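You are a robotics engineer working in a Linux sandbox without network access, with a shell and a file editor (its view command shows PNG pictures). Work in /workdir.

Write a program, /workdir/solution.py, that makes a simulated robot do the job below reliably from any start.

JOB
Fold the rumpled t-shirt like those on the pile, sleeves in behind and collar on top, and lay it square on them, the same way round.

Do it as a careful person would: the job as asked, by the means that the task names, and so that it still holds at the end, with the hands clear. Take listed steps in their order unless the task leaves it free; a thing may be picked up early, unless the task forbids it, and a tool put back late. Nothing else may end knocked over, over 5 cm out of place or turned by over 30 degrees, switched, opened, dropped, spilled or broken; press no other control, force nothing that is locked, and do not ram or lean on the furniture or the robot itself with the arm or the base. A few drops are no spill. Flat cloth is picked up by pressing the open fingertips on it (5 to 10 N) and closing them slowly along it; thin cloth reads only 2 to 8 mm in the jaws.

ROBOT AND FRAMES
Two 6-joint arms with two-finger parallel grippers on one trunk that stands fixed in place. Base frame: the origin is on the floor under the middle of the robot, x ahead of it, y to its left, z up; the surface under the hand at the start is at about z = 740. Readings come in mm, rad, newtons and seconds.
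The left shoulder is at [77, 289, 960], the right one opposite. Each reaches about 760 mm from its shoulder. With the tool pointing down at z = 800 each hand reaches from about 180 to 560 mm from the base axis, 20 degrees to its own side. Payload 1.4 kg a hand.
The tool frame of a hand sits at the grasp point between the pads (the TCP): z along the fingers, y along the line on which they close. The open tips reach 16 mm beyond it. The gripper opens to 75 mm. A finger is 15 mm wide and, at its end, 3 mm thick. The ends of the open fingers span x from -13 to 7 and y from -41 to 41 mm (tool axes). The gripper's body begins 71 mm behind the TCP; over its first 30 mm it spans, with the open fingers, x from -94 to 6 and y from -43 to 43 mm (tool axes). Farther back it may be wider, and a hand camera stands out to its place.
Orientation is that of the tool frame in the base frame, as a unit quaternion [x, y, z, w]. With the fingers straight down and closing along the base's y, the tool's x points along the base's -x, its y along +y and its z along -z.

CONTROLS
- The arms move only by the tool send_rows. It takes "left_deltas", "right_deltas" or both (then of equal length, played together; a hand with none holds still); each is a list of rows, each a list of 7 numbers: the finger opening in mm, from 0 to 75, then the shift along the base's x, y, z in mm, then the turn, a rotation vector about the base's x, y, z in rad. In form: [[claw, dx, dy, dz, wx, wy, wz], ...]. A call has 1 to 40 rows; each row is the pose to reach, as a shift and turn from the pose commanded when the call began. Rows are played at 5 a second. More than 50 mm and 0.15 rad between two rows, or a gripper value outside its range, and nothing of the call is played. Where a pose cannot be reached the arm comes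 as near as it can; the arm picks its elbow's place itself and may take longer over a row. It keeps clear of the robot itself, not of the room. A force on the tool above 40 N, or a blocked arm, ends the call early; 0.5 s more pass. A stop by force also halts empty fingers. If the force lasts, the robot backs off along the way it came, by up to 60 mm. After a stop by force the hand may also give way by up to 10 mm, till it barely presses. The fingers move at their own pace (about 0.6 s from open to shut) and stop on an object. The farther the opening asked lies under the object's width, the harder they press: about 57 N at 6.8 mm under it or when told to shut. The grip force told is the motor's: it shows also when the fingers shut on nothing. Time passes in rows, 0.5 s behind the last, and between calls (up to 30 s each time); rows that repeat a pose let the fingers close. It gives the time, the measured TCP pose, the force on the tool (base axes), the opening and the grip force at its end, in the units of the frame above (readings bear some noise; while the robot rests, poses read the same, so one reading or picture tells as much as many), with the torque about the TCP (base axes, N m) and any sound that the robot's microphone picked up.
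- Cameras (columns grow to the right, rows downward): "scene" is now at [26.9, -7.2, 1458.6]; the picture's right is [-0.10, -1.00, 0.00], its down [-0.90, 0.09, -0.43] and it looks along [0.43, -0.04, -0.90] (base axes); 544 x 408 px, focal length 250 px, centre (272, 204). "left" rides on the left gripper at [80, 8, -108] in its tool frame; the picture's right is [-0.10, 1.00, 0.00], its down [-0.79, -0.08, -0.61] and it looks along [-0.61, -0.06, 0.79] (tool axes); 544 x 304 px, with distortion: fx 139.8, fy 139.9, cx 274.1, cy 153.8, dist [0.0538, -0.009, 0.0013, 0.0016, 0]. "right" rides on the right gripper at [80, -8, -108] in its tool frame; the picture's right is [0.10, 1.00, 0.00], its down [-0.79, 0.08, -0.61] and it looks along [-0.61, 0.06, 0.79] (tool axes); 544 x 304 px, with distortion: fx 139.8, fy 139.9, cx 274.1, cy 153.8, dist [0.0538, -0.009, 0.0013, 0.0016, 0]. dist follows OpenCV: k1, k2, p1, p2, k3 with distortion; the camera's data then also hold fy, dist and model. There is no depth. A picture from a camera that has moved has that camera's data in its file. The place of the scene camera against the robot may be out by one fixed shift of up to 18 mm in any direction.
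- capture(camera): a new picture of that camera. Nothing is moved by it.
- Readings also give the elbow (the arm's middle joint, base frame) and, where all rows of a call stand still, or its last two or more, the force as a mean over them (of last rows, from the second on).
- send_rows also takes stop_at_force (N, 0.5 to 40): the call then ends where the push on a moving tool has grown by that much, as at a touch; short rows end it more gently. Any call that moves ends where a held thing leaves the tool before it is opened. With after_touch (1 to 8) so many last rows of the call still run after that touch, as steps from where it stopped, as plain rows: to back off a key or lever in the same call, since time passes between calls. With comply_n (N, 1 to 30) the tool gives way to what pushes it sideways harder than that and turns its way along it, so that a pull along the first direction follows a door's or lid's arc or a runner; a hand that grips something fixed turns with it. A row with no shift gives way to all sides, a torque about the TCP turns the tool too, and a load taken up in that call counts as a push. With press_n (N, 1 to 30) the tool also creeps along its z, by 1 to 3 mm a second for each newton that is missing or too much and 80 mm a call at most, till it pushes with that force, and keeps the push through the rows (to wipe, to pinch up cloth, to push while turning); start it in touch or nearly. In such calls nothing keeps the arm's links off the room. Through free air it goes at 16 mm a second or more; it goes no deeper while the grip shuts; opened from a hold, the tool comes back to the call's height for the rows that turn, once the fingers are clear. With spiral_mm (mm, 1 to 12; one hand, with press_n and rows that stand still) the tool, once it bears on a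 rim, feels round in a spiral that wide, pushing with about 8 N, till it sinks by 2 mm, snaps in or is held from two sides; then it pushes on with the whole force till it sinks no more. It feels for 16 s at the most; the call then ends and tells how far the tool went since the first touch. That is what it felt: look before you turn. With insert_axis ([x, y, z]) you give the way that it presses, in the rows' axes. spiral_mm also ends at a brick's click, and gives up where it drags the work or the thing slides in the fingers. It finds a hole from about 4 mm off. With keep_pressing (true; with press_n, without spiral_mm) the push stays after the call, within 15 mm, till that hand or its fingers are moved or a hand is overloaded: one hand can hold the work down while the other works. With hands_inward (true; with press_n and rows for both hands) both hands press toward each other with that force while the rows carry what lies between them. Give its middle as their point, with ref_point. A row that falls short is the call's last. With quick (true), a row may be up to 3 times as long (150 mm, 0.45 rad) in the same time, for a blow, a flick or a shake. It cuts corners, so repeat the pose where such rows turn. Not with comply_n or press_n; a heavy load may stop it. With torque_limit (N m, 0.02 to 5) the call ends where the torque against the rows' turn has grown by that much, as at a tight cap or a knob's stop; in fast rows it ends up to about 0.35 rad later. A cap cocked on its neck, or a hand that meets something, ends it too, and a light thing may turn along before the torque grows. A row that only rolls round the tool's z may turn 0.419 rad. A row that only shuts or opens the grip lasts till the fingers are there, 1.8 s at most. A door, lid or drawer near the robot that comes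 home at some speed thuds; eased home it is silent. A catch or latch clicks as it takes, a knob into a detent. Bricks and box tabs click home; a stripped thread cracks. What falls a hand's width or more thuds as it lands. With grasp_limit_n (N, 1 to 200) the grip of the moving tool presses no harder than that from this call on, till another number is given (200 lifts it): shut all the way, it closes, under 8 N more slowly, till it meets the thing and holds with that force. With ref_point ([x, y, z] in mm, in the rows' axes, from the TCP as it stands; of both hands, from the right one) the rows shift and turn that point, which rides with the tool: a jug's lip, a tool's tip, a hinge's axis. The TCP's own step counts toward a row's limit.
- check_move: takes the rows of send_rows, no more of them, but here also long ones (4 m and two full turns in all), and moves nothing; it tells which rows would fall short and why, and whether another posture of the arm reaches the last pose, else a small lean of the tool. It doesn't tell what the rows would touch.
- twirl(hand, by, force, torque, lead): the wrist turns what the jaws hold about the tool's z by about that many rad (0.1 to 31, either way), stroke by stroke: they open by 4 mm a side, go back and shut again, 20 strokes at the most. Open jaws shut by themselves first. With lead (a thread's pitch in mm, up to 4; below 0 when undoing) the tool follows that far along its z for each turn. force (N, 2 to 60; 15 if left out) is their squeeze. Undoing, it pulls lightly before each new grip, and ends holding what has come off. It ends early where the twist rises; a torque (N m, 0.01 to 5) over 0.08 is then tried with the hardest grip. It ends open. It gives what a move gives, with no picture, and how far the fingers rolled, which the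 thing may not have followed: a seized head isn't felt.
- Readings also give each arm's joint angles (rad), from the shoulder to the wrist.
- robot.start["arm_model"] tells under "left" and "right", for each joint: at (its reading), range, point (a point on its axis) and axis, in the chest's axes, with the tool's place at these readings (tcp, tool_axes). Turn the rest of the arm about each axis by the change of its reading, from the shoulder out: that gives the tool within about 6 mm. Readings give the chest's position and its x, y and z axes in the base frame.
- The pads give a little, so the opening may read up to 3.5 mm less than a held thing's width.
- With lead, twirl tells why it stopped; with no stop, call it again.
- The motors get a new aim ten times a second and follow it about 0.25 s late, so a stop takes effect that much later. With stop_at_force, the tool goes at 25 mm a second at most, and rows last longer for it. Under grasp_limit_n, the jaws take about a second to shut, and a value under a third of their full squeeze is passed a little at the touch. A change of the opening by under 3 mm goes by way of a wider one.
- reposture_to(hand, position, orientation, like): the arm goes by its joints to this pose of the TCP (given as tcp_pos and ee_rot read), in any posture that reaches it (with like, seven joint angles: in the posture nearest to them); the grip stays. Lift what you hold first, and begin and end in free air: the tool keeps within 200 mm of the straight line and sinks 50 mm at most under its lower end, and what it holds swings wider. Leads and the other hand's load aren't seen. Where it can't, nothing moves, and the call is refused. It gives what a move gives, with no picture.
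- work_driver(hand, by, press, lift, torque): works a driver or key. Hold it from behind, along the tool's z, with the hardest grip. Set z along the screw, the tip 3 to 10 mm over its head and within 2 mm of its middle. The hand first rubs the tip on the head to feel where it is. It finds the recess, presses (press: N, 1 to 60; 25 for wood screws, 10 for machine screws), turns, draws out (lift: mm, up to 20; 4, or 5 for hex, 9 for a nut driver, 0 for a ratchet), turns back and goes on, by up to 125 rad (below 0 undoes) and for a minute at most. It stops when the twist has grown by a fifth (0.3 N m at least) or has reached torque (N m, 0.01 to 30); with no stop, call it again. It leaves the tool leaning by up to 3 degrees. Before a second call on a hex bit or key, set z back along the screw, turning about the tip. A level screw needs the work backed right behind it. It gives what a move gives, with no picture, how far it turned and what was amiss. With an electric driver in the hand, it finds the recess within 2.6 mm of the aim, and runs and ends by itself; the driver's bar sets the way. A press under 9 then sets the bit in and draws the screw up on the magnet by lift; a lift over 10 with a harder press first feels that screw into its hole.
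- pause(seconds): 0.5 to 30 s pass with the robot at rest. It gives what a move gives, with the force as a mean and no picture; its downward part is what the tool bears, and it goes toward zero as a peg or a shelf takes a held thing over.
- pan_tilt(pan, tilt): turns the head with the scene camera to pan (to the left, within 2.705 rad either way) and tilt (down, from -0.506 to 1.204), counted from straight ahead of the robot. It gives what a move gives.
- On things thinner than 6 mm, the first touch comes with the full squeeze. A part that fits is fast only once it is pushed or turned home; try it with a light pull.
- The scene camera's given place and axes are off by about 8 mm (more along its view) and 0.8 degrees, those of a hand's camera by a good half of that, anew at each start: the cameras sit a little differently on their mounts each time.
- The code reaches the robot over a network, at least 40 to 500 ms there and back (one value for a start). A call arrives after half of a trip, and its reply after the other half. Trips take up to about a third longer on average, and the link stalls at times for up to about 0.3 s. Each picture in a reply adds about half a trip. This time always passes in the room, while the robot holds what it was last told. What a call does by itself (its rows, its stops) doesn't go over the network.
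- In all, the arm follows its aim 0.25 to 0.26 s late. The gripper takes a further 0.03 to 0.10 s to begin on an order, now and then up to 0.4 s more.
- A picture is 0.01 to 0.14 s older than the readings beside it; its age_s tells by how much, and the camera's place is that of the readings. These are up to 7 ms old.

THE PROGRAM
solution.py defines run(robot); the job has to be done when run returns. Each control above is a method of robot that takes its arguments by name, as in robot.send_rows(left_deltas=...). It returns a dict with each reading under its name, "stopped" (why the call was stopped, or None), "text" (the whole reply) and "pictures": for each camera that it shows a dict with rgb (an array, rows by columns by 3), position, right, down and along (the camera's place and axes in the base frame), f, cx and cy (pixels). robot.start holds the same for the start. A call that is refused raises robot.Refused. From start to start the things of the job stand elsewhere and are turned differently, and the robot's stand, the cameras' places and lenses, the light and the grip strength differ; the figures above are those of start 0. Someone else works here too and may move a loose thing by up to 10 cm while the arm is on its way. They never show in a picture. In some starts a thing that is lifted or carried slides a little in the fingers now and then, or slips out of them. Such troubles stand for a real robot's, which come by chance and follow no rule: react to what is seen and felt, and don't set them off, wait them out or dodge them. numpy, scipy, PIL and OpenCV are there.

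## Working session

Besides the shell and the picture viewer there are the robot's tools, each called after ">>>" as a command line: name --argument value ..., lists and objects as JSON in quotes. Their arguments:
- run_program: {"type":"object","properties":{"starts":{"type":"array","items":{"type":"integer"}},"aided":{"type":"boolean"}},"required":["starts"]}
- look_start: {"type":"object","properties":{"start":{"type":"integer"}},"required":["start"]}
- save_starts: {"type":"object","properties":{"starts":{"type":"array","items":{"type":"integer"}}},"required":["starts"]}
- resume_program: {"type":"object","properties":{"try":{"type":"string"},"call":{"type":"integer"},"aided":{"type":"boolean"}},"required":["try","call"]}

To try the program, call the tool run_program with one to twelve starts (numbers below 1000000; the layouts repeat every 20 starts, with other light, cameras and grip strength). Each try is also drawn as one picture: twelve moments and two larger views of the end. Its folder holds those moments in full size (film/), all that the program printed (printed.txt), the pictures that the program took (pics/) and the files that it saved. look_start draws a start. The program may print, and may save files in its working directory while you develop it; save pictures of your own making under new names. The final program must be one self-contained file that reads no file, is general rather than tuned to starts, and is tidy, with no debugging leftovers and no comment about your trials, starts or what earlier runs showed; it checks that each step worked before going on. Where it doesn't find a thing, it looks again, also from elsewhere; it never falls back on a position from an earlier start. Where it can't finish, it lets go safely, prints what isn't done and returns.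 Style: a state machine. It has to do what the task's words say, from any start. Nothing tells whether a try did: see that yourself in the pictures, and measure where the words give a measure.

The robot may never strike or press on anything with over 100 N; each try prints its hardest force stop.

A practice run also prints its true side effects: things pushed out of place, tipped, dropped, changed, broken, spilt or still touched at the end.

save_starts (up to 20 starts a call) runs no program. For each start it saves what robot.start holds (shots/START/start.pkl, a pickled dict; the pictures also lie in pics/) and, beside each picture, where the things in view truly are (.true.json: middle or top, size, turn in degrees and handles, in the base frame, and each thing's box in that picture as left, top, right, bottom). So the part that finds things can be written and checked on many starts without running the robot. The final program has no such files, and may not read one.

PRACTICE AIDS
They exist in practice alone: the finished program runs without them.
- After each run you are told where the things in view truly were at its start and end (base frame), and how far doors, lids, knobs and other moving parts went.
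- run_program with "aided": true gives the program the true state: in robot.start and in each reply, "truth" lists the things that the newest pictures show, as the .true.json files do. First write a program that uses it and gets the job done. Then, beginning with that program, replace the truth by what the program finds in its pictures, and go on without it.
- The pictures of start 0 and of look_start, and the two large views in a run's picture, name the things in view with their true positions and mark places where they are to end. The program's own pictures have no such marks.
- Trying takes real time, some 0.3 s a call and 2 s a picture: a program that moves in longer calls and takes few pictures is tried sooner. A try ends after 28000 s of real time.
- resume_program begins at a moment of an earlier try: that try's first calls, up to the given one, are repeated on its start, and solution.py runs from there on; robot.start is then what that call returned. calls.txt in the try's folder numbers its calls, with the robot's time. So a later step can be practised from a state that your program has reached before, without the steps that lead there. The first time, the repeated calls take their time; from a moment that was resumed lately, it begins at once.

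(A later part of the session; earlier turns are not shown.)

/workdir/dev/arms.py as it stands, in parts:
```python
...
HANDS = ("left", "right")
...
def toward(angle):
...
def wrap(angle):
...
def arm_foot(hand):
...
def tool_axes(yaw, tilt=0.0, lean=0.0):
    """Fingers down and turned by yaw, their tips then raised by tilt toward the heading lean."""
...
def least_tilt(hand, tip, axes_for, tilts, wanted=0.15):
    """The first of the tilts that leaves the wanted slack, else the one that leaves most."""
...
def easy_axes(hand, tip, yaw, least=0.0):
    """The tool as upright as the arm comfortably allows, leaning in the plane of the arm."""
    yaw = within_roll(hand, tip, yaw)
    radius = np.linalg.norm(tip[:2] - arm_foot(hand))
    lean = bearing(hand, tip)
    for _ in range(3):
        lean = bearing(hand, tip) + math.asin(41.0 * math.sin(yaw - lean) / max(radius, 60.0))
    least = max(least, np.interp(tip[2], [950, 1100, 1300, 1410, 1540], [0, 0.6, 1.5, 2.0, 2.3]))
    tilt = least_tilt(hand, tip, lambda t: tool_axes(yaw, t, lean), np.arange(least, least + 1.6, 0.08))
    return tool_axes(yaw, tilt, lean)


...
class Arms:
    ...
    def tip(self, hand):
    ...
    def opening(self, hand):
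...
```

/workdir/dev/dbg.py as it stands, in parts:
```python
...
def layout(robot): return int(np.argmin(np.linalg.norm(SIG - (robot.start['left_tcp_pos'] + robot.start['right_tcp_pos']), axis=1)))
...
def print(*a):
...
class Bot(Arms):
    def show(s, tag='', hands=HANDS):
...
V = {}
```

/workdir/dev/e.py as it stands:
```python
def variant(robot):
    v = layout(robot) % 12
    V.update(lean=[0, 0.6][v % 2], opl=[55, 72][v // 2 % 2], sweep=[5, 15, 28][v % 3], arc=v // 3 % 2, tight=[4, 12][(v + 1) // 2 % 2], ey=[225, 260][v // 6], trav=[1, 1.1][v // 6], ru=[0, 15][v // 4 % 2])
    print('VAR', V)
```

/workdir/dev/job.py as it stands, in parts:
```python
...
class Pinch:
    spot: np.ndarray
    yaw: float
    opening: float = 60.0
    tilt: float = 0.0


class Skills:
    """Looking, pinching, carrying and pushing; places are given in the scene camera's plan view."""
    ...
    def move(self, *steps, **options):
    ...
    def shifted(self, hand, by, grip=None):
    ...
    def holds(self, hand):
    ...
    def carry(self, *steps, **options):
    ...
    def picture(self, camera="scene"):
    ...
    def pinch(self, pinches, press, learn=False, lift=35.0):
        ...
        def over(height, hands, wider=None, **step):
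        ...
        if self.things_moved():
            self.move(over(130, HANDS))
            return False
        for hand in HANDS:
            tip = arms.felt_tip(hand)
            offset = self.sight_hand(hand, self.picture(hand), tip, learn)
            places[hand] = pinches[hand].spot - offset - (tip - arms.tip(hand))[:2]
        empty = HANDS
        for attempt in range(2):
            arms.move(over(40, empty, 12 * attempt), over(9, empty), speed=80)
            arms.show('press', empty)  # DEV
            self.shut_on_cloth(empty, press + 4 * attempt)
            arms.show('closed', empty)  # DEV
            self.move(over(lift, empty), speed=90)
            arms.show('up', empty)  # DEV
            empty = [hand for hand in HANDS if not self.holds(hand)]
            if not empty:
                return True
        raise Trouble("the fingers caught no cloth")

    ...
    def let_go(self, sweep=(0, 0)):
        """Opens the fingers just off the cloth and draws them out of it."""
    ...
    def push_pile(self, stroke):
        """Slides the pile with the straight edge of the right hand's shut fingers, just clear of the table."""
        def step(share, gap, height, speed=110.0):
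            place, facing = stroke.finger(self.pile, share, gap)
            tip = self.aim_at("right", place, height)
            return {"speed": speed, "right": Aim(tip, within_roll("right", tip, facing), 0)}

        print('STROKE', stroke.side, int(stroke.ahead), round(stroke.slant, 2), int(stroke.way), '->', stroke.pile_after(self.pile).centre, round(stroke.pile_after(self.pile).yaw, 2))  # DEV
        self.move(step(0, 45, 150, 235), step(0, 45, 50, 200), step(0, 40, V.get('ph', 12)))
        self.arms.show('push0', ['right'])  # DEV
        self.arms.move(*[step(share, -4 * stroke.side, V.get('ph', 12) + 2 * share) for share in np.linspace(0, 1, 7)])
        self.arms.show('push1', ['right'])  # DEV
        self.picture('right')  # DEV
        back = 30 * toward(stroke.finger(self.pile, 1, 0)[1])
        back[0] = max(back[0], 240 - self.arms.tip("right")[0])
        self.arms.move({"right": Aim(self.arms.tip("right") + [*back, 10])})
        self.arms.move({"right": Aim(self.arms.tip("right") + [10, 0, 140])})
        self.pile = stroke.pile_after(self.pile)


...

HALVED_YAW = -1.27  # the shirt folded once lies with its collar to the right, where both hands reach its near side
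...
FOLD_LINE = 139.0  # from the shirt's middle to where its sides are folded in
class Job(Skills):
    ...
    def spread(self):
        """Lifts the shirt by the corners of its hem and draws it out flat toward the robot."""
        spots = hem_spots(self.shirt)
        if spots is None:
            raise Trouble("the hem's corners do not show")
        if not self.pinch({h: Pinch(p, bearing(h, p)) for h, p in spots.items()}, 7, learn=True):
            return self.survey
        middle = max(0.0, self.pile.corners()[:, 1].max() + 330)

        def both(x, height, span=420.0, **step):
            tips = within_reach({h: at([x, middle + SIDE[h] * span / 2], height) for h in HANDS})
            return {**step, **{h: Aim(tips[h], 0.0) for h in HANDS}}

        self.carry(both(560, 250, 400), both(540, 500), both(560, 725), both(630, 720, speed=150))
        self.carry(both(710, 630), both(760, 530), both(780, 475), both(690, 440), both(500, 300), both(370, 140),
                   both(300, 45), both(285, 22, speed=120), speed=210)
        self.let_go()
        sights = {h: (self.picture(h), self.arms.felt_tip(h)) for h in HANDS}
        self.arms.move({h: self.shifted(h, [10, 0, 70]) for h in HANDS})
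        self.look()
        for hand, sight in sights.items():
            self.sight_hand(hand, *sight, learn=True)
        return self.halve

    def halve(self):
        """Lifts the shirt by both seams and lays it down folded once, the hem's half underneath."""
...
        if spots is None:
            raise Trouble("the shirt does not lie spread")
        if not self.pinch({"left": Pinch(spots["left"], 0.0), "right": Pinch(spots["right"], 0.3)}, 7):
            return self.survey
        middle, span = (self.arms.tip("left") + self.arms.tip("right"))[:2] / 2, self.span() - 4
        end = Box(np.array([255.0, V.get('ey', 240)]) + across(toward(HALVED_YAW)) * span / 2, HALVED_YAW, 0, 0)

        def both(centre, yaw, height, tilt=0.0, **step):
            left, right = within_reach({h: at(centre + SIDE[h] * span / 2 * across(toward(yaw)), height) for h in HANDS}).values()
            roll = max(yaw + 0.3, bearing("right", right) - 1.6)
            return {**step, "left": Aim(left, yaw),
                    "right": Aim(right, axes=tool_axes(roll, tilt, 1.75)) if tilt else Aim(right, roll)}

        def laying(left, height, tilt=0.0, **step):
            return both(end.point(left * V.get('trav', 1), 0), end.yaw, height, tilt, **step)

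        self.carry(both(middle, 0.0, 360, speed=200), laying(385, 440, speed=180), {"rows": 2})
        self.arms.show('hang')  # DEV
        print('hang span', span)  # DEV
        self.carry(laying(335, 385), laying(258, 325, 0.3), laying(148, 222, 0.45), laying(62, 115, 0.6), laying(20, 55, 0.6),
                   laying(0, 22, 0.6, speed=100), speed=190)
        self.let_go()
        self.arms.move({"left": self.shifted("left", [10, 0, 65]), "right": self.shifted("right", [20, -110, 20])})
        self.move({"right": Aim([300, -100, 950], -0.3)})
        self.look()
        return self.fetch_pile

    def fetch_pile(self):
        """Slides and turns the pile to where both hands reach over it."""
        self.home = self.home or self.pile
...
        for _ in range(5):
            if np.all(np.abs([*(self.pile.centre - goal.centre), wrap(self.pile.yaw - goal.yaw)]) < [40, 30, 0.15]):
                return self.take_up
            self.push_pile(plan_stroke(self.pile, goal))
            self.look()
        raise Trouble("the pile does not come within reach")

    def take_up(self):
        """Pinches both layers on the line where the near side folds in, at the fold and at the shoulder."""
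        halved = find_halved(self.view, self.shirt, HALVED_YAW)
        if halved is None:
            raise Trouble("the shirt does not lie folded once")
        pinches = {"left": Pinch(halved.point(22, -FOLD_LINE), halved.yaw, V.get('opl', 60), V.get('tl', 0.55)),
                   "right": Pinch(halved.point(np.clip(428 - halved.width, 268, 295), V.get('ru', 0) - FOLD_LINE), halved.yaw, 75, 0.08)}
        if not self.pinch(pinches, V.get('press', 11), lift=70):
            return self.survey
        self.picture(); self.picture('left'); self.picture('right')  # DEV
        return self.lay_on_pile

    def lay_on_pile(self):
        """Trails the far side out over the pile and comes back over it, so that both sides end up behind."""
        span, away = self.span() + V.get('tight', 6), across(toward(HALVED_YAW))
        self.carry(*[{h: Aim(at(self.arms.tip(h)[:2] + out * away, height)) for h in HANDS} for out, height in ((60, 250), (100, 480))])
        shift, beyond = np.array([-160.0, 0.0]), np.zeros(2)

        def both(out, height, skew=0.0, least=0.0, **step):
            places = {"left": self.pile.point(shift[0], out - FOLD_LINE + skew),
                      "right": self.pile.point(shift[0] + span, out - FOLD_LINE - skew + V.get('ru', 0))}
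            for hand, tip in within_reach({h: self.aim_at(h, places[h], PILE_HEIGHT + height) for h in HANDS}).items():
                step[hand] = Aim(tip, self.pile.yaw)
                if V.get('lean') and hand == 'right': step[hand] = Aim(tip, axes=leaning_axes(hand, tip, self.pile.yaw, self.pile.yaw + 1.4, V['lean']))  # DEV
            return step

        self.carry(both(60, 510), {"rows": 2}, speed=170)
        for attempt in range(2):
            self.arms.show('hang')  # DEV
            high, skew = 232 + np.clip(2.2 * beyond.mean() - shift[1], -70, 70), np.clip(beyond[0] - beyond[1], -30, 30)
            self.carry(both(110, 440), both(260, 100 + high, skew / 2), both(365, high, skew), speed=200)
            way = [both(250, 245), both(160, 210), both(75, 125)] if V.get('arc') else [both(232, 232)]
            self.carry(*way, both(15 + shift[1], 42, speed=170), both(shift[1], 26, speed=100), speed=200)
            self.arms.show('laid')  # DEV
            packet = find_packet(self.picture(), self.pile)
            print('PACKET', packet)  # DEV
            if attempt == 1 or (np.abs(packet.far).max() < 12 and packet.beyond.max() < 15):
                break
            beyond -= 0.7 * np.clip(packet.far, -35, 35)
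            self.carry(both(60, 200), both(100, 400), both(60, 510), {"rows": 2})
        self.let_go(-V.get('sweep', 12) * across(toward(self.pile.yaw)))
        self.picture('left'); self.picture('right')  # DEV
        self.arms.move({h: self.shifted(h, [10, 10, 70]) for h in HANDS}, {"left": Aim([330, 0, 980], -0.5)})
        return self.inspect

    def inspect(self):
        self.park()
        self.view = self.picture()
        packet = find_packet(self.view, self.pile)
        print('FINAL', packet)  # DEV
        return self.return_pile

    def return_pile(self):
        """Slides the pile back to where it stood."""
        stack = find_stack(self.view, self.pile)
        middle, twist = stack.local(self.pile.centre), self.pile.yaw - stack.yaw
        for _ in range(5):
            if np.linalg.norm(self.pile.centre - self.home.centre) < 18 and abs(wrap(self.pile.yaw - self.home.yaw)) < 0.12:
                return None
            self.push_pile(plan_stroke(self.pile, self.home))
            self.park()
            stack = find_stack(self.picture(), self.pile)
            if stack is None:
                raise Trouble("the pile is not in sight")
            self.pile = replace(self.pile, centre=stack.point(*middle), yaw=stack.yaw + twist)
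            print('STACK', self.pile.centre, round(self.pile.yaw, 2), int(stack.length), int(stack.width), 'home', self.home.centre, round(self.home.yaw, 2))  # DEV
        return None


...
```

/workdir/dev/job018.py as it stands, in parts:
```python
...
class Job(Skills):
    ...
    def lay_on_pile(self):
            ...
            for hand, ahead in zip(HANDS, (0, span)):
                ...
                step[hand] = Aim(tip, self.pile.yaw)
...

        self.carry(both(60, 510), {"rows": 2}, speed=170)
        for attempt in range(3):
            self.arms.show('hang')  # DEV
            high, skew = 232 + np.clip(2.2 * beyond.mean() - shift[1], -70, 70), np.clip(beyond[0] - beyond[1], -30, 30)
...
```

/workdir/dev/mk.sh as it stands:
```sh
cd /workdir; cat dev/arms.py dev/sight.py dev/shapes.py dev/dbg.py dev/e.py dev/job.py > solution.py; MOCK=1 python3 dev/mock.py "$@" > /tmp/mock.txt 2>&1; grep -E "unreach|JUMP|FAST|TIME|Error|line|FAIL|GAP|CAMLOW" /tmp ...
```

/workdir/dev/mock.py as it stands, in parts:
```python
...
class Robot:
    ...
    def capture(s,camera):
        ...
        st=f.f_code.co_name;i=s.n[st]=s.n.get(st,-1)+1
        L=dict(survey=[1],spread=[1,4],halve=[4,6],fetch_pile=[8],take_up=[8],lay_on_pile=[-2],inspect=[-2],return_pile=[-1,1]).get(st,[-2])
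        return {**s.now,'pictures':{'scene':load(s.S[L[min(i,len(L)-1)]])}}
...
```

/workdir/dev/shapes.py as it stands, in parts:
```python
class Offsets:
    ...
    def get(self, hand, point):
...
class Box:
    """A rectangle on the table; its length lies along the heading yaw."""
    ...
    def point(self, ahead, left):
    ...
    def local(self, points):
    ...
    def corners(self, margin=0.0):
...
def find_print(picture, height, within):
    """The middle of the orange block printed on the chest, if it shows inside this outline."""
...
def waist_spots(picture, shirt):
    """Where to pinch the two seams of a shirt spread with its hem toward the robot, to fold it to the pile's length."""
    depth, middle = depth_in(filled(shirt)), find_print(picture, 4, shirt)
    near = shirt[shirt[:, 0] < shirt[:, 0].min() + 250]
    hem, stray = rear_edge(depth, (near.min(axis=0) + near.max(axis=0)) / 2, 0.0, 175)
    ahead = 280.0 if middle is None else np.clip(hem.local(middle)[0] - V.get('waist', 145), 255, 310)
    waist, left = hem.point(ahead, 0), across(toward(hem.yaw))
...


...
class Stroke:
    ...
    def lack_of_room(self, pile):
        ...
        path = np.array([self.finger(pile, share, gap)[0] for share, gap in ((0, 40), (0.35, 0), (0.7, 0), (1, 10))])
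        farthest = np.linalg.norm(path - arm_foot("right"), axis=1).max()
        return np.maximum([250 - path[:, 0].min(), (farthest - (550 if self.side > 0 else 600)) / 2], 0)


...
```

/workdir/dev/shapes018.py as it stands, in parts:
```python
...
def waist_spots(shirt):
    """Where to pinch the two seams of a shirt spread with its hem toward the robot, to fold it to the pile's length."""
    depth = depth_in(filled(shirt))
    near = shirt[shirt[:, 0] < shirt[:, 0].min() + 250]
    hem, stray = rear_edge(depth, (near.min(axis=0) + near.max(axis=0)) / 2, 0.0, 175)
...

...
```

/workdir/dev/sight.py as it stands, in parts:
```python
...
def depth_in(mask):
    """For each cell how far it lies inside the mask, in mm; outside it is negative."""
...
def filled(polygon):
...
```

```bash
cd /workdir && cp dev/job.py dev/job019.py && python3 - <<'E'
s=open('dev/shapes.py').read()
s=s.replace("""    depth, middle = depth_in(filled(shirt)), find_print(picture, 4, shirt)
    near = shirt""","""    depth = depth_in(filled(shirt))
    near = shirt""")
s=s.replace("""    ahead = 280.0 if middle is None else np.clip(hem.local(middle)[0] - V.get('waist', 145), 255, 310)""","""    hull = cv2.convexHull(np.float32(shirt))[:, 0]
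    chest = cv2.intersectConvexConvex(hull - np.float32([15, 0]), np.float32(Box(hem.point(425, 0), hem.yaw, 140, 220).corners()))[1]
    middle = None if chest is None else find_print(picture, 4, chest[:, 0])
    ahead = 278.0 if middle is None else np.clip(hem.local(middle)[0] - V.get('waist', 145), 255, 300)""")
s=s.replace("""        farthest = np.linalg.norm(path - arm_foot("right"), axis=1).max()
        return np.maximum([250 - path[:, 0].min(), (farthest - (550 if self.side > 0 else 600)) / 2], 0)""","""        away = np.linalg.norm(path - arm_foot("right"), axis=1)
        return np.maximum([255 - path[:, 0].min(), 235 - away.min(), (away.max() - (550 if self.side > 0 else 600)) / 2], 0)""")
open('dev/shapes.py','w').write(s)
s=open('dev/arms.py').read()
s=s.replace("""    tilt = least_tilt(hand, tip, lambda t: tool_axes(yaw, t, lean), np.arange(least, least + 1.6, 0.08))
    return tool_axes(yaw, tilt, lean)""","""    tilts = -np.arange(0, 0.5, 0.08) if radius < 300 and tip[2] < 900 else np.arange(least, least + 1.6, 0.08)
    return tool_axes(yaw, least_tilt(hand, tip, lambda t: tool_axes(yaw, t, lean), tilts), lean)""")
open('dev/arms.py','w').write(s)
s=open('dev/job.py').read()
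s=s.replace("    tilt: float = 0.0\n","    tilt: float = 0.0\n    thickness: float = 1.3  # the least that the jaws must read\n    inward: object = 0.0  # how much farther in to try again\n")
s=s.replace("""            empty = [hand for hand in HANDS if not self.holds(hand)]
            if not empty:
                return True
""","""            empty = [hand for hand in HANDS if arms.opening(hand) < pinches[hand].thickness]
            if not empty:
                return True
            arms.move(over(22, HANDS), over(22, empty, 12), speed=120)
            for hand in empty:
                places[hand] = places[hand] + pinches[hand].inward
""").replace("self.move(over(lift, empty), speed=90)","self.move(over(lift, HANDS), speed=90)").replace("for attempt in range(2):\n            arms.move(over(40","for attempt in range(3):\n            arms.move(over(40")
s=s.replace("step(share, -4 * stroke.side, V.get('ph', 12) + 2 * share) for share in np.linspace(0, 1, 7)","step(share, -4 if stroke.side > 0 else -10, V.get('ph', 12) + 2 * share) for share in np.linspace(0, 1, 7)")
s=s.replace("HALVED_YAW = -1.27","HALVED_YAW = -1.4")
a=s.index("        def laying(left"); b=s.index('        self.let_go()\n        self.arms.move({"left": self.shifted("left", [10, 0, 65])')
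s=s[:a]+'''        def laying(rest, height, tilt=0.0, **step):
            early = max(0.0, rest - 250) / 250
            return both(end.point(rest, -62 * early**2), end.yaw + 0.1 * early, height, tilt, **step)

        self.carry(both(middle, 0.0, 380, speed=200), laying(380, 450, speed=180), laying(500, 440, speed=130), {"rows": 2})
        self.arms.show('hang')  # DEV
        print('hang span', span)  # DEV
        low = V.get('low', 340)
        self.carry(laying(455, low + 35), laying(400, low), laying(270, low - 15, 0.3), laying(150, 222, 0.45), laying(62, 115, 0.6),
                   laying(20, 55, 0.65), laying(0, 22, 0.65, speed=100), speed=V.get('hs', 190))
'''+s[b:]
s=s.replace("V.get('ey', 240)","V.get('ey', 278)")
s=s.replace("""halved.point(np.clip(428 - halved.width, 268, 295), V.get('ru', 0) - FOLD_LINE), halved.yaw, 75, 0.08)""","""halved.point(278, V.get('ru', 0) - FOLD_LINE), halved.yaw, 75, 0.08, 3.9, -14 * toward(halved.yaw))""")
s=s.replace("np.array([-160.0, 0.0]), np.zeros(2)","np.array([-164.0, V.get('out', 10.0)]), np.zeros(2)")
s=s.replace("""            way = [both(250, 245), both(160, 210), both(75, 125)] if V.get('arc') else [both(232, 232)]
            self.carry(*way, both(15 + shift[1], 42, speed=170), both(shift[1], 26, speed=100), speed=200)""","""            way = [both(240, 215), both(120, 90), both(55, 50)] if V.get('flat') else [both(232, 232)]
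            self.carry(*way, both(10 + shift[1], 40, speed=170), both(shift[1], 26, speed=100), speed=200)""")
s=s.replace("if attempt == 1 or (np","if attempt == 0 or (np")
s=s.replace("< [40, 30, 0.15]","< [45, 36, 0.17]").replace("self.home.centre) < 18 and abs(wrap(self.pile.yaw - self.home.yaw)) < 0.12","self.home.centre) < 35 and abs(wrap(self.pile.yaw - self.home.yaw)) < 0.3")
s=s.replace("        return self.return_pile\n","        if not V.get('back'): return None  # DEV\n        return self.return_pile\n")
s=s.replace("        self.picture('right')  # DEV\n","")
open('dev/job.py','w').write(s)
open('dev/e.py','w').write('''def variant(robot):
    v = layout(robot) % 12
    V.update(lean=0.6, opl=66, sweep=[10, 25][v % 2], flat=v // 2 % 2, tight=8, low=[325, 345, 365][v % 3], ru=0, hs=[190, 120][v // 6], back=v == 10)
    print('VAR', V)
''')
E
sed -i 's/halve=\[4,6\]/halve=[4,6]/' dev/mock.py; sh dev/mk.sh 16 17; grep -E "^hang|^waist" /tmp/mock.txt
```

```text
  CAMLOW left 754 [673.4  84.4 749. ]
  CAMLOW left 767 [673.4  84.4 775. ]
  GAP 5 [3 1 9] [647.2 345.6 827. ] [255. 278. 827.]
  CAMLOW left 779 [333.3 219.6 749. ]
FAIL take_up the fingers caught no cloth
TIME 95.19999999999996
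  CAMLOW left 741 [697.   63.9 749. ]
  CAMLOW left 754 [697.   63.9 775. ]
  GAP 5 [3 1 9] [654.1 346.8 827. ] [255. 278. 827.]
  CAMLOW left 779 [326.1 237.5 749. ]
TIME 94.99999999999996
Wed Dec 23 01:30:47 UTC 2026
waist [253.9  -5. ] 0.01 3.4 {'left': 207.0, 'right': 242.0} 294 [439.7 -11.4]
hang l [ 659 -138 1180] err [0 0 0] F [0 0 0] open 3 0.1
hang r [ 275 -244 1180] err [0 0 0] F [0 0 0] open 3 0.0
hang span 398.00128545163017
waist [256.2 -13. ] 0.07 2.9 {'left': 214.0, 'right': 241.0} 276 [421.2 -27.9]
hang l [ 660 -136 1180] err [0 0 0] F [0 0 0] open 3 0.0
hang r [ 270 -245 1180] err [0 0 0] F [-1  0  0] open 3 0.1
hang span 404.9998611566409
```

```bash
cd /workdir && cat dev/mk.sh && cat dev/e.py && cat dev/job.py
```

```text
cd /workdir; cat dev/arms.py dev/sight.py dev/shapes.py dev/dbg.py dev/e.py dev/job.py > solution.py; MOCK=1 python3 dev/mock.py "$@" > /tmp/mock.txt 2>&1; grep -E "unreach|JUMP|FAST|TIME|Error|line|FAIL|GAP|CAMLOW" /tmp/mock.txt | awk '!s[$0]++' | head -40; date
def variant(robot):
    v = layout(robot) % 12
    V.update(lean=0.6, opl=66, sweep=[10, 25][v % 2], flat=v // 2 % 2, tight=8, low=[325, 345, 365][v % 3], ru=0, hs=[190, 120][v // 6], back=v == 10)
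    print('VAR', V)


# ---------------------------------------------------------------- skills

class Trouble(Exception):
    """A step did not come out as it should."""


@dataclass
class Pinch:
    spot: np.ndarray
    yaw: float
    opening: float = 60.0
    tilt: float = 0.0
    thickness: float = 1.3  # the least that the jaws must read
    inward: object = 0.0  # how much farther in to try again


class Skills:
    """Looking, pinching, carrying and pushing; places are given in the scene camera's plan view."""

    def __init__(self, robot):
        self.robot = robot
        self.arms = Arms(robot, robot.pan_tilt(pan=0.0, tilt=1.0))
        self.arms = Bot(robot, self.arms.reading)  # DEV
        self.offsets = Offsets()
        self.mounts = {hand: np.zeros(3) for hand in HANDS}
        self.view = self.pile = self.shirt = None

    def move(self, *steps, **options):
        if not self.arms.move(*steps, **options):
            raise Trouble(self.arms.reading["stopped"] or "an arm fell short")

    def aim_at(self, hand, place, height):
        return at(place - self.offsets.get(hand, place), height)

    def place_of(self, hand):
        return self.arms.tip(hand)[:2] + self.offsets.get(hand, self.arms.tip(hand))

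    def span(self):
        return float(np.linalg.norm(self.place_of("left") - self.place_of("right")))

    def shifted(self, hand, by, grip=None):
        return Aim(self.arms.tip(hand) + by, grip=grip, axes=self.arms.turn[hand])

    def holds(self, hand):
        return self.arms.grip[hand] == 0 and self.arms.opening(hand) > 1.3

    def carry(self, *steps, **options):
        self.move(*steps, **options)
        if not all(map(self.holds, HANDS)):
            raise Trouble("the shirt slipped from a hand")

    def picture(self, camera="scene"):
        reply = self.robot.capture(camera=camera)
        self.arms.told(camera, reply)  # DEV
        picture = Picture(reply["pictures"][camera])
        if camera in HANDS:
            picture.place += self.arms.felt(camera)[1] @ self.mounts[camera]
        return picture

    def park(self):
        self.arms.move({h: Aim([230, 560 * SIDE[h], 1010.0], 0.3 * SIDE[h], 75) for h in HANDS}, speed=235)

    def look(self):
        """Finds the pile and the loose shirt with the arms out of the way, turning the head if need be."""
        self.park()
        for pan, tilt in ((0.0, 1.0), (-0.3, 0.95), (0.2, 1.1)):
            if pan:
                self.robot.pan_tilt(pan=pan, tilt=tilt)
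            self.view = self.picture()
            if pan:
                self.robot.pan_tilt(pan=0.0, tilt=1.0)
            pile = find_pile(self.view, self.shirt)
            shirt = find_shirt(self.view, pile) if pile else None
            if shirt is not None:
                self.pile, self.shirt = pile, shirt
                print('LOOK', pile.centre, round(pile.yaw, 2), 't', self.arms.reading['time_s'])  # DEV
                return
        raise Trouble("the pile and the shirt are not both in sight")

    def things_moved(self):
        """Whether there is cloth now where the last look showed none."""
        before = depth_in(self.view.cloth_at(4))
        fresh = self.picture().cloth_at(4) & (before < -14) & (before > -110)
        print('  moved', fresh.sum() * CELL**2)  # DEV
        return fresh.sum() * CELL**2 > V.get('moved', 1e9)

    def sight_hand(self, hand, picture, tip, learn):
        """The hand's offset as its picture of the shirt tells it."""
        guess = self.offsets.get(hand, tip)
        offset, sureness, match = hand_offset(picture, tip, depth_in(filled(self.shirt)), guess)
        print('  reg', hand[0], guess, offset, round(match, 2))  # DEV
        if match < 0.75:
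            return guess
        if learn:
            self.offsets.add(hand, tip, offset, sureness)
        return offset

    def pinch(self, pinches, press, learn=False, lift=35.0):
        """Pinches the shirt with both hands; False if something moved before they got there."""
        arms = self.arms
        places = {h: self.aim_at(h, p.spot, 0)[:2] for h, p in pinches.items()}

        def over(height, hands, wider=None, **step):
            return {**step, **{h: Aim(at(places[h], height),
                                      axes=level_axes(h, at(places[h], 10), pinches[h].yaw, pinches[h].tilt),
                                      grip=None if wider is None else min(75.0, pinches[h].opening + wider)) for h in hands}}

        self.move(over(130, HANDS, 0), over(55, HANDS), speed=235)
        if self.things_moved():
            self.move(over(130, HANDS))
            return False
        for hand in HANDS:
            tip = arms.felt_tip(hand)
            offset = self.sight_hand(hand, self.picture(hand), tip, learn)
            places[hand] = pinches[hand].spot - offset - (tip - arms.tip(hand))[:2]
        empty = HANDS
        for attempt in range(3):
            arms.move(over(40, empty, 12 * attempt), over(9, empty), speed=80)
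            arms.show('press', empty)  # DEV
            self.shut_on_cloth(empty, press + 4 * attempt)
            arms.show('closed', empty)  # DEV
            self.move(over(lift, HANDS), speed=90)
            arms.show('up', empty)  # DEV
            empty = [hand for hand in HANDS if arms.opening(hand) < pinches[hand].thickness]
            if not empty:
                return True
            arms.move(over(22, HANDS), over(22, empty, 12), speed=120)
            for hand in empty:
                places[hand] = places[hand] + pinches[hand].inward
        raise Trouble("the fingers caught no cloth")

    def shut_on_cloth(self, hands, press):
        shut = {hand: Aim(grip=0) for hand in hands}
        if not self.arms.move({"rows": 7, **{hand: Aim() for hand in hands}}, {"rows": 8, **shut}, press_n=press):
            self.move(shut)
        for hand in hands:
            self.arms.adopt(hand)

    def let_go(self, sweep=(0, 0)):
        """Opens the fingers just off the cloth and draws them out of it."""
        self.arms.move({h: Aim(grip=V.get('rel', 24)) for h in HANDS},
                       {"speed": 120, **{h: self.shifted(h, [*sweep, 12]) for h in HANDS}},
                       {h: self.shifted(h, [*sweep, 65], 60) for h in HANDS})

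    def push_pile(self, stroke):
        """Slides the pile with the straight edge of the right hand's shut fingers, just clear of the table."""
        def step(share, gap, height, speed=110.0):
            place, facing = stroke.finger(self.pile, share, gap)
            tip = self.aim_at("right", place, height)
            return {"speed": speed, "right": Aim(tip, within_roll("right", tip, facing), 0)}

        print('STROKE', stroke.side, int(stroke.ahead), round(stroke.slant, 2), int(stroke.way), '->', stroke.pile_after(self.pile).centre, round(stroke.pile_after(self.pile).yaw, 2))  # DEV
        self.move(step(0, 45, 150, 235), step(0, 45, 50, 200), step(0, 40, V.get('ph', 12)))
        self.arms.show('push0', ['right'])  # DEV
        self.arms.move(*[step(share, -4 if stroke.side > 0 else -10, V.get('ph', 12) + 2 * share) for share in np.linspace(0, 1, 7)])
        self.arms.show('push1', ['right'])  # DEV
        back = 30 * toward(stroke.finger(self.pile, 1, 0)[1])
        back[0] = max(back[0], 240 - self.arms.tip("right")[0])
        self.arms.move({"right": Aim(self.arms.tip("right") + [*back, 10])})
        self.arms.move({"right": Aim(self.arms.tip("right") + [10, 0, 140])})
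        self.pile = stroke.pile_after(self.pile)


# ---------------------------------------------------------------- the job

HALVED_YAW = -1.4  # the shirt folded once lies with its collar to the right, where both hands reach its near side
WORK_Y, WORK_YAW = -338.0, -1.0  # both hands reach over the pile when it stands so
FOLD_LINE = 139.0  # from the shirt's middle to where its sides are folded in


class Job(Skills):
    """Each state is a method that does one step, checks it and gives the next state."""

    def __init__(self, robot):
        super().__init__(robot)
        self.home = None

    def survey(self):
        self.look()
        for hand in HANDS:
            self.mounts[hand] = mount_error(Picture(self.robot.capture(camera=hand)["pictures"][hand]), hand, *self.arms.felt(hand))
        print('mounts', self.mounts)  # DEV
        return self.spread

    def spread(self):
        """Lifts the shirt by the corners of its hem and draws it out flat toward the robot."""
        spots = hem_spots(self.shirt)
        if spots is None:
            raise Trouble("the hem's corners do not show")
        if not self.pinch({h: Pinch(p, bearing(h, p)) for h, p in spots.items()}, 7, learn=True):
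            return self.survey
        middle = max(0.0, self.pile.corners()[:, 1].max() + 330)

        def both(x, height, span=420.0, **step):
            tips = within_reach({h: at([x, middle + SIDE[h] * span / 2], height) for h in HANDS})
            return {**step, **{h: Aim(tips[h], 0.0) for h in HANDS}}

        self.carry(both(560, 250, 400), both(540, 500), both(560, 725), both(630, 720, speed=150))
        self.carry(both(710, 630), both(760, 530), both(780, 475), both(690, 440), both(500, 300), both(370, 140),
                   both(300, 45), both(285, 22, speed=120), speed=210)
        self.let_go()
        sights = {h: (self.picture(h), self.arms.felt_tip(h)) for h in HANDS}
        self.arms.move({h: self.shifted(h, [10, 0, 70]) for h in HANDS})
        self.look()
        for hand, sight in sights.items():
            self.sight_hand(hand, *sight, learn=True)
        return self.halve

    def halve(self):
        """Lifts the shirt by both seams and lays it down folded once, the hem's half underneath."""
        spots = waist_spots(self.view, self.shirt)
        if spots is None:
            raise Trouble("the shirt does not lie spread")
        if not self.pinch({"left": Pinch(spots["left"], 0.0), "right": Pinch(spots["right"], 0.3)}, 7):
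            return self.survey
        middle, span = (self.arms.tip("left") + self.arms.tip("right"))[:2] / 2, self.span() - 4
        end = Box(np.array([255.0, V.get('ey', 278)]) + across(toward(HALVED_YAW)) * span / 2, HALVED_YAW, 0, 0)

        def both(centre, yaw, height, tilt=0.0, **step):
            left, right = within_reach({h: at(centre + SIDE[h] * span / 2 * across(toward(yaw)), height) for h in HANDS}).values()
            roll = max(yaw + 0.3, bearing("right", right) - 1.6)
            return {**step, "left": Aim(left, yaw),
                    "right": Aim(right, axes=tool_axes(roll, tilt, 1.75)) if tilt else Aim(right, roll)}

        def laying(rest, height, tilt=0.0, **step):
            early = max(0.0, rest - 250) / 250
            return both(end.point(rest, -62 * early**2), end.yaw + 0.1 * early, height, tilt, **step)

        self.carry(both(middle, 0.0, 380, speed=200), laying(380, 450, speed=180), laying(500, 440, speed=130), {"rows": 2})
        self.arms.show('hang')  # DEV
        print('hang span', span)  # DEV
        low = V.get('low', 340)
        self.carry(laying(455, low + 35), laying(400, low), laying(270, low - 15, 0.3), laying(150, 222, 0.45), laying(62, 115, 0.6),
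                   laying(20, 55, 0.65), laying(0, 22, 0.65, speed=100), speed=V.get('hs', 190))
        self.let_go()
        self.arms.move({"left": self.shifted("left", [10, 0, 65]), "right": self.shifted("right", [20, -110, 20])})
        self.move({"right": Aim([300, -100, 950], -0.3)})
        self.look()
        return self.fetch_pile

    def fetch_pile(self):
        """Slides and turns the pile to where both hands reach over it."""
        self.home = self.home or self.pile
        goal = replace(self.home, centre=np.array([np.clip(self.home.centre[0] + 30, 475, 540), WORK_Y]), yaw=WORK_YAW)
        for _ in range(5):
            if np.all(np.abs([*(self.pile.centre - goal.centre), wrap(self.pile.yaw - goal.yaw)]) < [45, 36, 0.17]):
                return self.take_up
            self.push_pile(plan_stroke(self.pile, goal))
            self.look()
        raise Trouble("the pile does not come within reach")

    def take_up(self):
        """Pinches both layers on the line where the near side folds in, at the fold and at the shoulder."""
        halved = find_halved(self.view, self.shirt, HALVED_YAW)
        if halved is None:
            raise Trouble("the shirt does not lie folded once")
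        pinches = {"left": Pinch(halved.point(22, -FOLD_LINE), halved.yaw, V.get('opl', 60), V.get('tl', 0.55)),
                   "right": Pinch(halved.point(278, V.get('ru', 0) - FOLD_LINE), halved.yaw, 75, 0.08, 3.9, -14 * toward(halved.yaw))}
        if not self.pinch(pinches, V.get('press', 11), lift=70):
            return self.survey
        self.picture(); self.picture('left'); self.picture('right')  # DEV
        return self.lay_on_pile

    def lay_on_pile(self):
        """Trails the far side out over the pile and comes back over it, so that both sides end up behind."""
        span, away = self.span() + V.get('tight', 6), across(toward(HALVED_YAW))
        self.carry(*[{h: Aim(at(self.arms.tip(h)[:2] + out * away, height)) for h in HANDS} for out, height in ((60, 250), (100, 480))])
        shift, beyond = np.array([-164.0, V.get('out', 10.0)]), np.zeros(2)

        def both(out, height, skew=0.0, least=0.0, **step):
            places = {"left": self.pile.point(shift[0], out - FOLD_LINE + skew),
                      "right": self.pile.point(shift[0] + span, out - FOLD_LINE - skew + V.get('ru', 0))}
            for hand, tip in within_reach({h: self.aim_at(h, places[h], PILE_HEIGHT + height) for h in HANDS}).items():
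                step[hand] = Aim(tip, self.pile.yaw)
                if V.get('lean') and hand == 'right': step[hand] = Aim(tip, axes=leaning_axes(hand, tip, self.pile.yaw, self.pile.yaw + 1.4, V['lean']))  # DEV
            return step

        self.carry(both(60, 510), {"rows": 2}, speed=170)
        for attempt in range(2):
            self.arms.show('hang')  # DEV
            high, skew = 232 + np.clip(2.2 * beyond.mean() - shift[1], -70, 70), np.clip(beyond[0] - beyond[1], -30, 30)
            self.carry(both(110, 440), both(260, 100 + high, skew / 2), both(365, high, skew), speed=200)
            way = [both(240, 215), both(120, 90), both(55, 50)] if V.get('flat') else [both(232, 232)]
            self.carry(*way, both(10 + shift[1], 40, speed=170), both(shift[1], 26, speed=100), speed=200)
            self.arms.show('laid')  # DEV
            packet = find_packet(self.picture(), self.pile)
            print('PACKET', packet)  # DEV
            if attempt == 0 or (np.abs(packet.far).max() < 12 and packet.beyond.max() < 15):
                break
            beyond -= 0.7 * np.clip(packet.far, -35, 35)
            self.carry(both(60, 200), both(100, 400), both(60, 510), {"rows": 2})
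        self.let_go(-V.get('sweep', 12) * across(toward(self.pile.yaw)))
        self.picture('left'); self.picture('right')  # DEV
        self.arms.move({h: self.shifted(h, [10, 10, 70]) for h in HANDS}, {"left": Aim([330, 0, 980], -0.5)})
        return self.inspect

    def inspect(self):
        self.park()
        self.view = self.picture()
        packet = find_packet(self.view, self.pile)
        print('FINAL', packet)  # DEV
        if not V.get('back'): return None  # DEV
        return self.return_pile

    def return_pile(self):
        """Slides the pile back to where it stood."""
        stack = find_stack(self.view, self.pile)
        middle, twist = stack.local(self.pile.centre), self.pile.yaw - stack.yaw
        for _ in range(5):
            if np.linalg.norm(self.pile.centre - self.home.centre) < 35 and abs(wrap(self.pile.yaw - self.home.yaw)) < 0.3:
                return None
            self.push_pile(plan_stroke(self.pile, self.home))
            self.park()
            stack = find_stack(self.picture(), self.pile)
            if stack is None:
                raise Trouble("the pile is not in sight")
            self.pile = replace(self.pile, centre=stack.point(*middle), yaw=stack.yaw + twist)
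            print('STACK', self.pile.centre, round(self.pile.yaw, 2), int(stack.length), int(stack.width), 'home', self.home.centre, round(self.home.yaw, 2))  # DEV
        return None


def run(robot):
    variant(robot)  # DEV
    job = Job(robot)
    state = job.survey
    while state:
        try:
            state = state()
        except Trouble as trouble:
            print("FAIL", state.__name__, trouble)
            job.picture()  # DEV
            return
```

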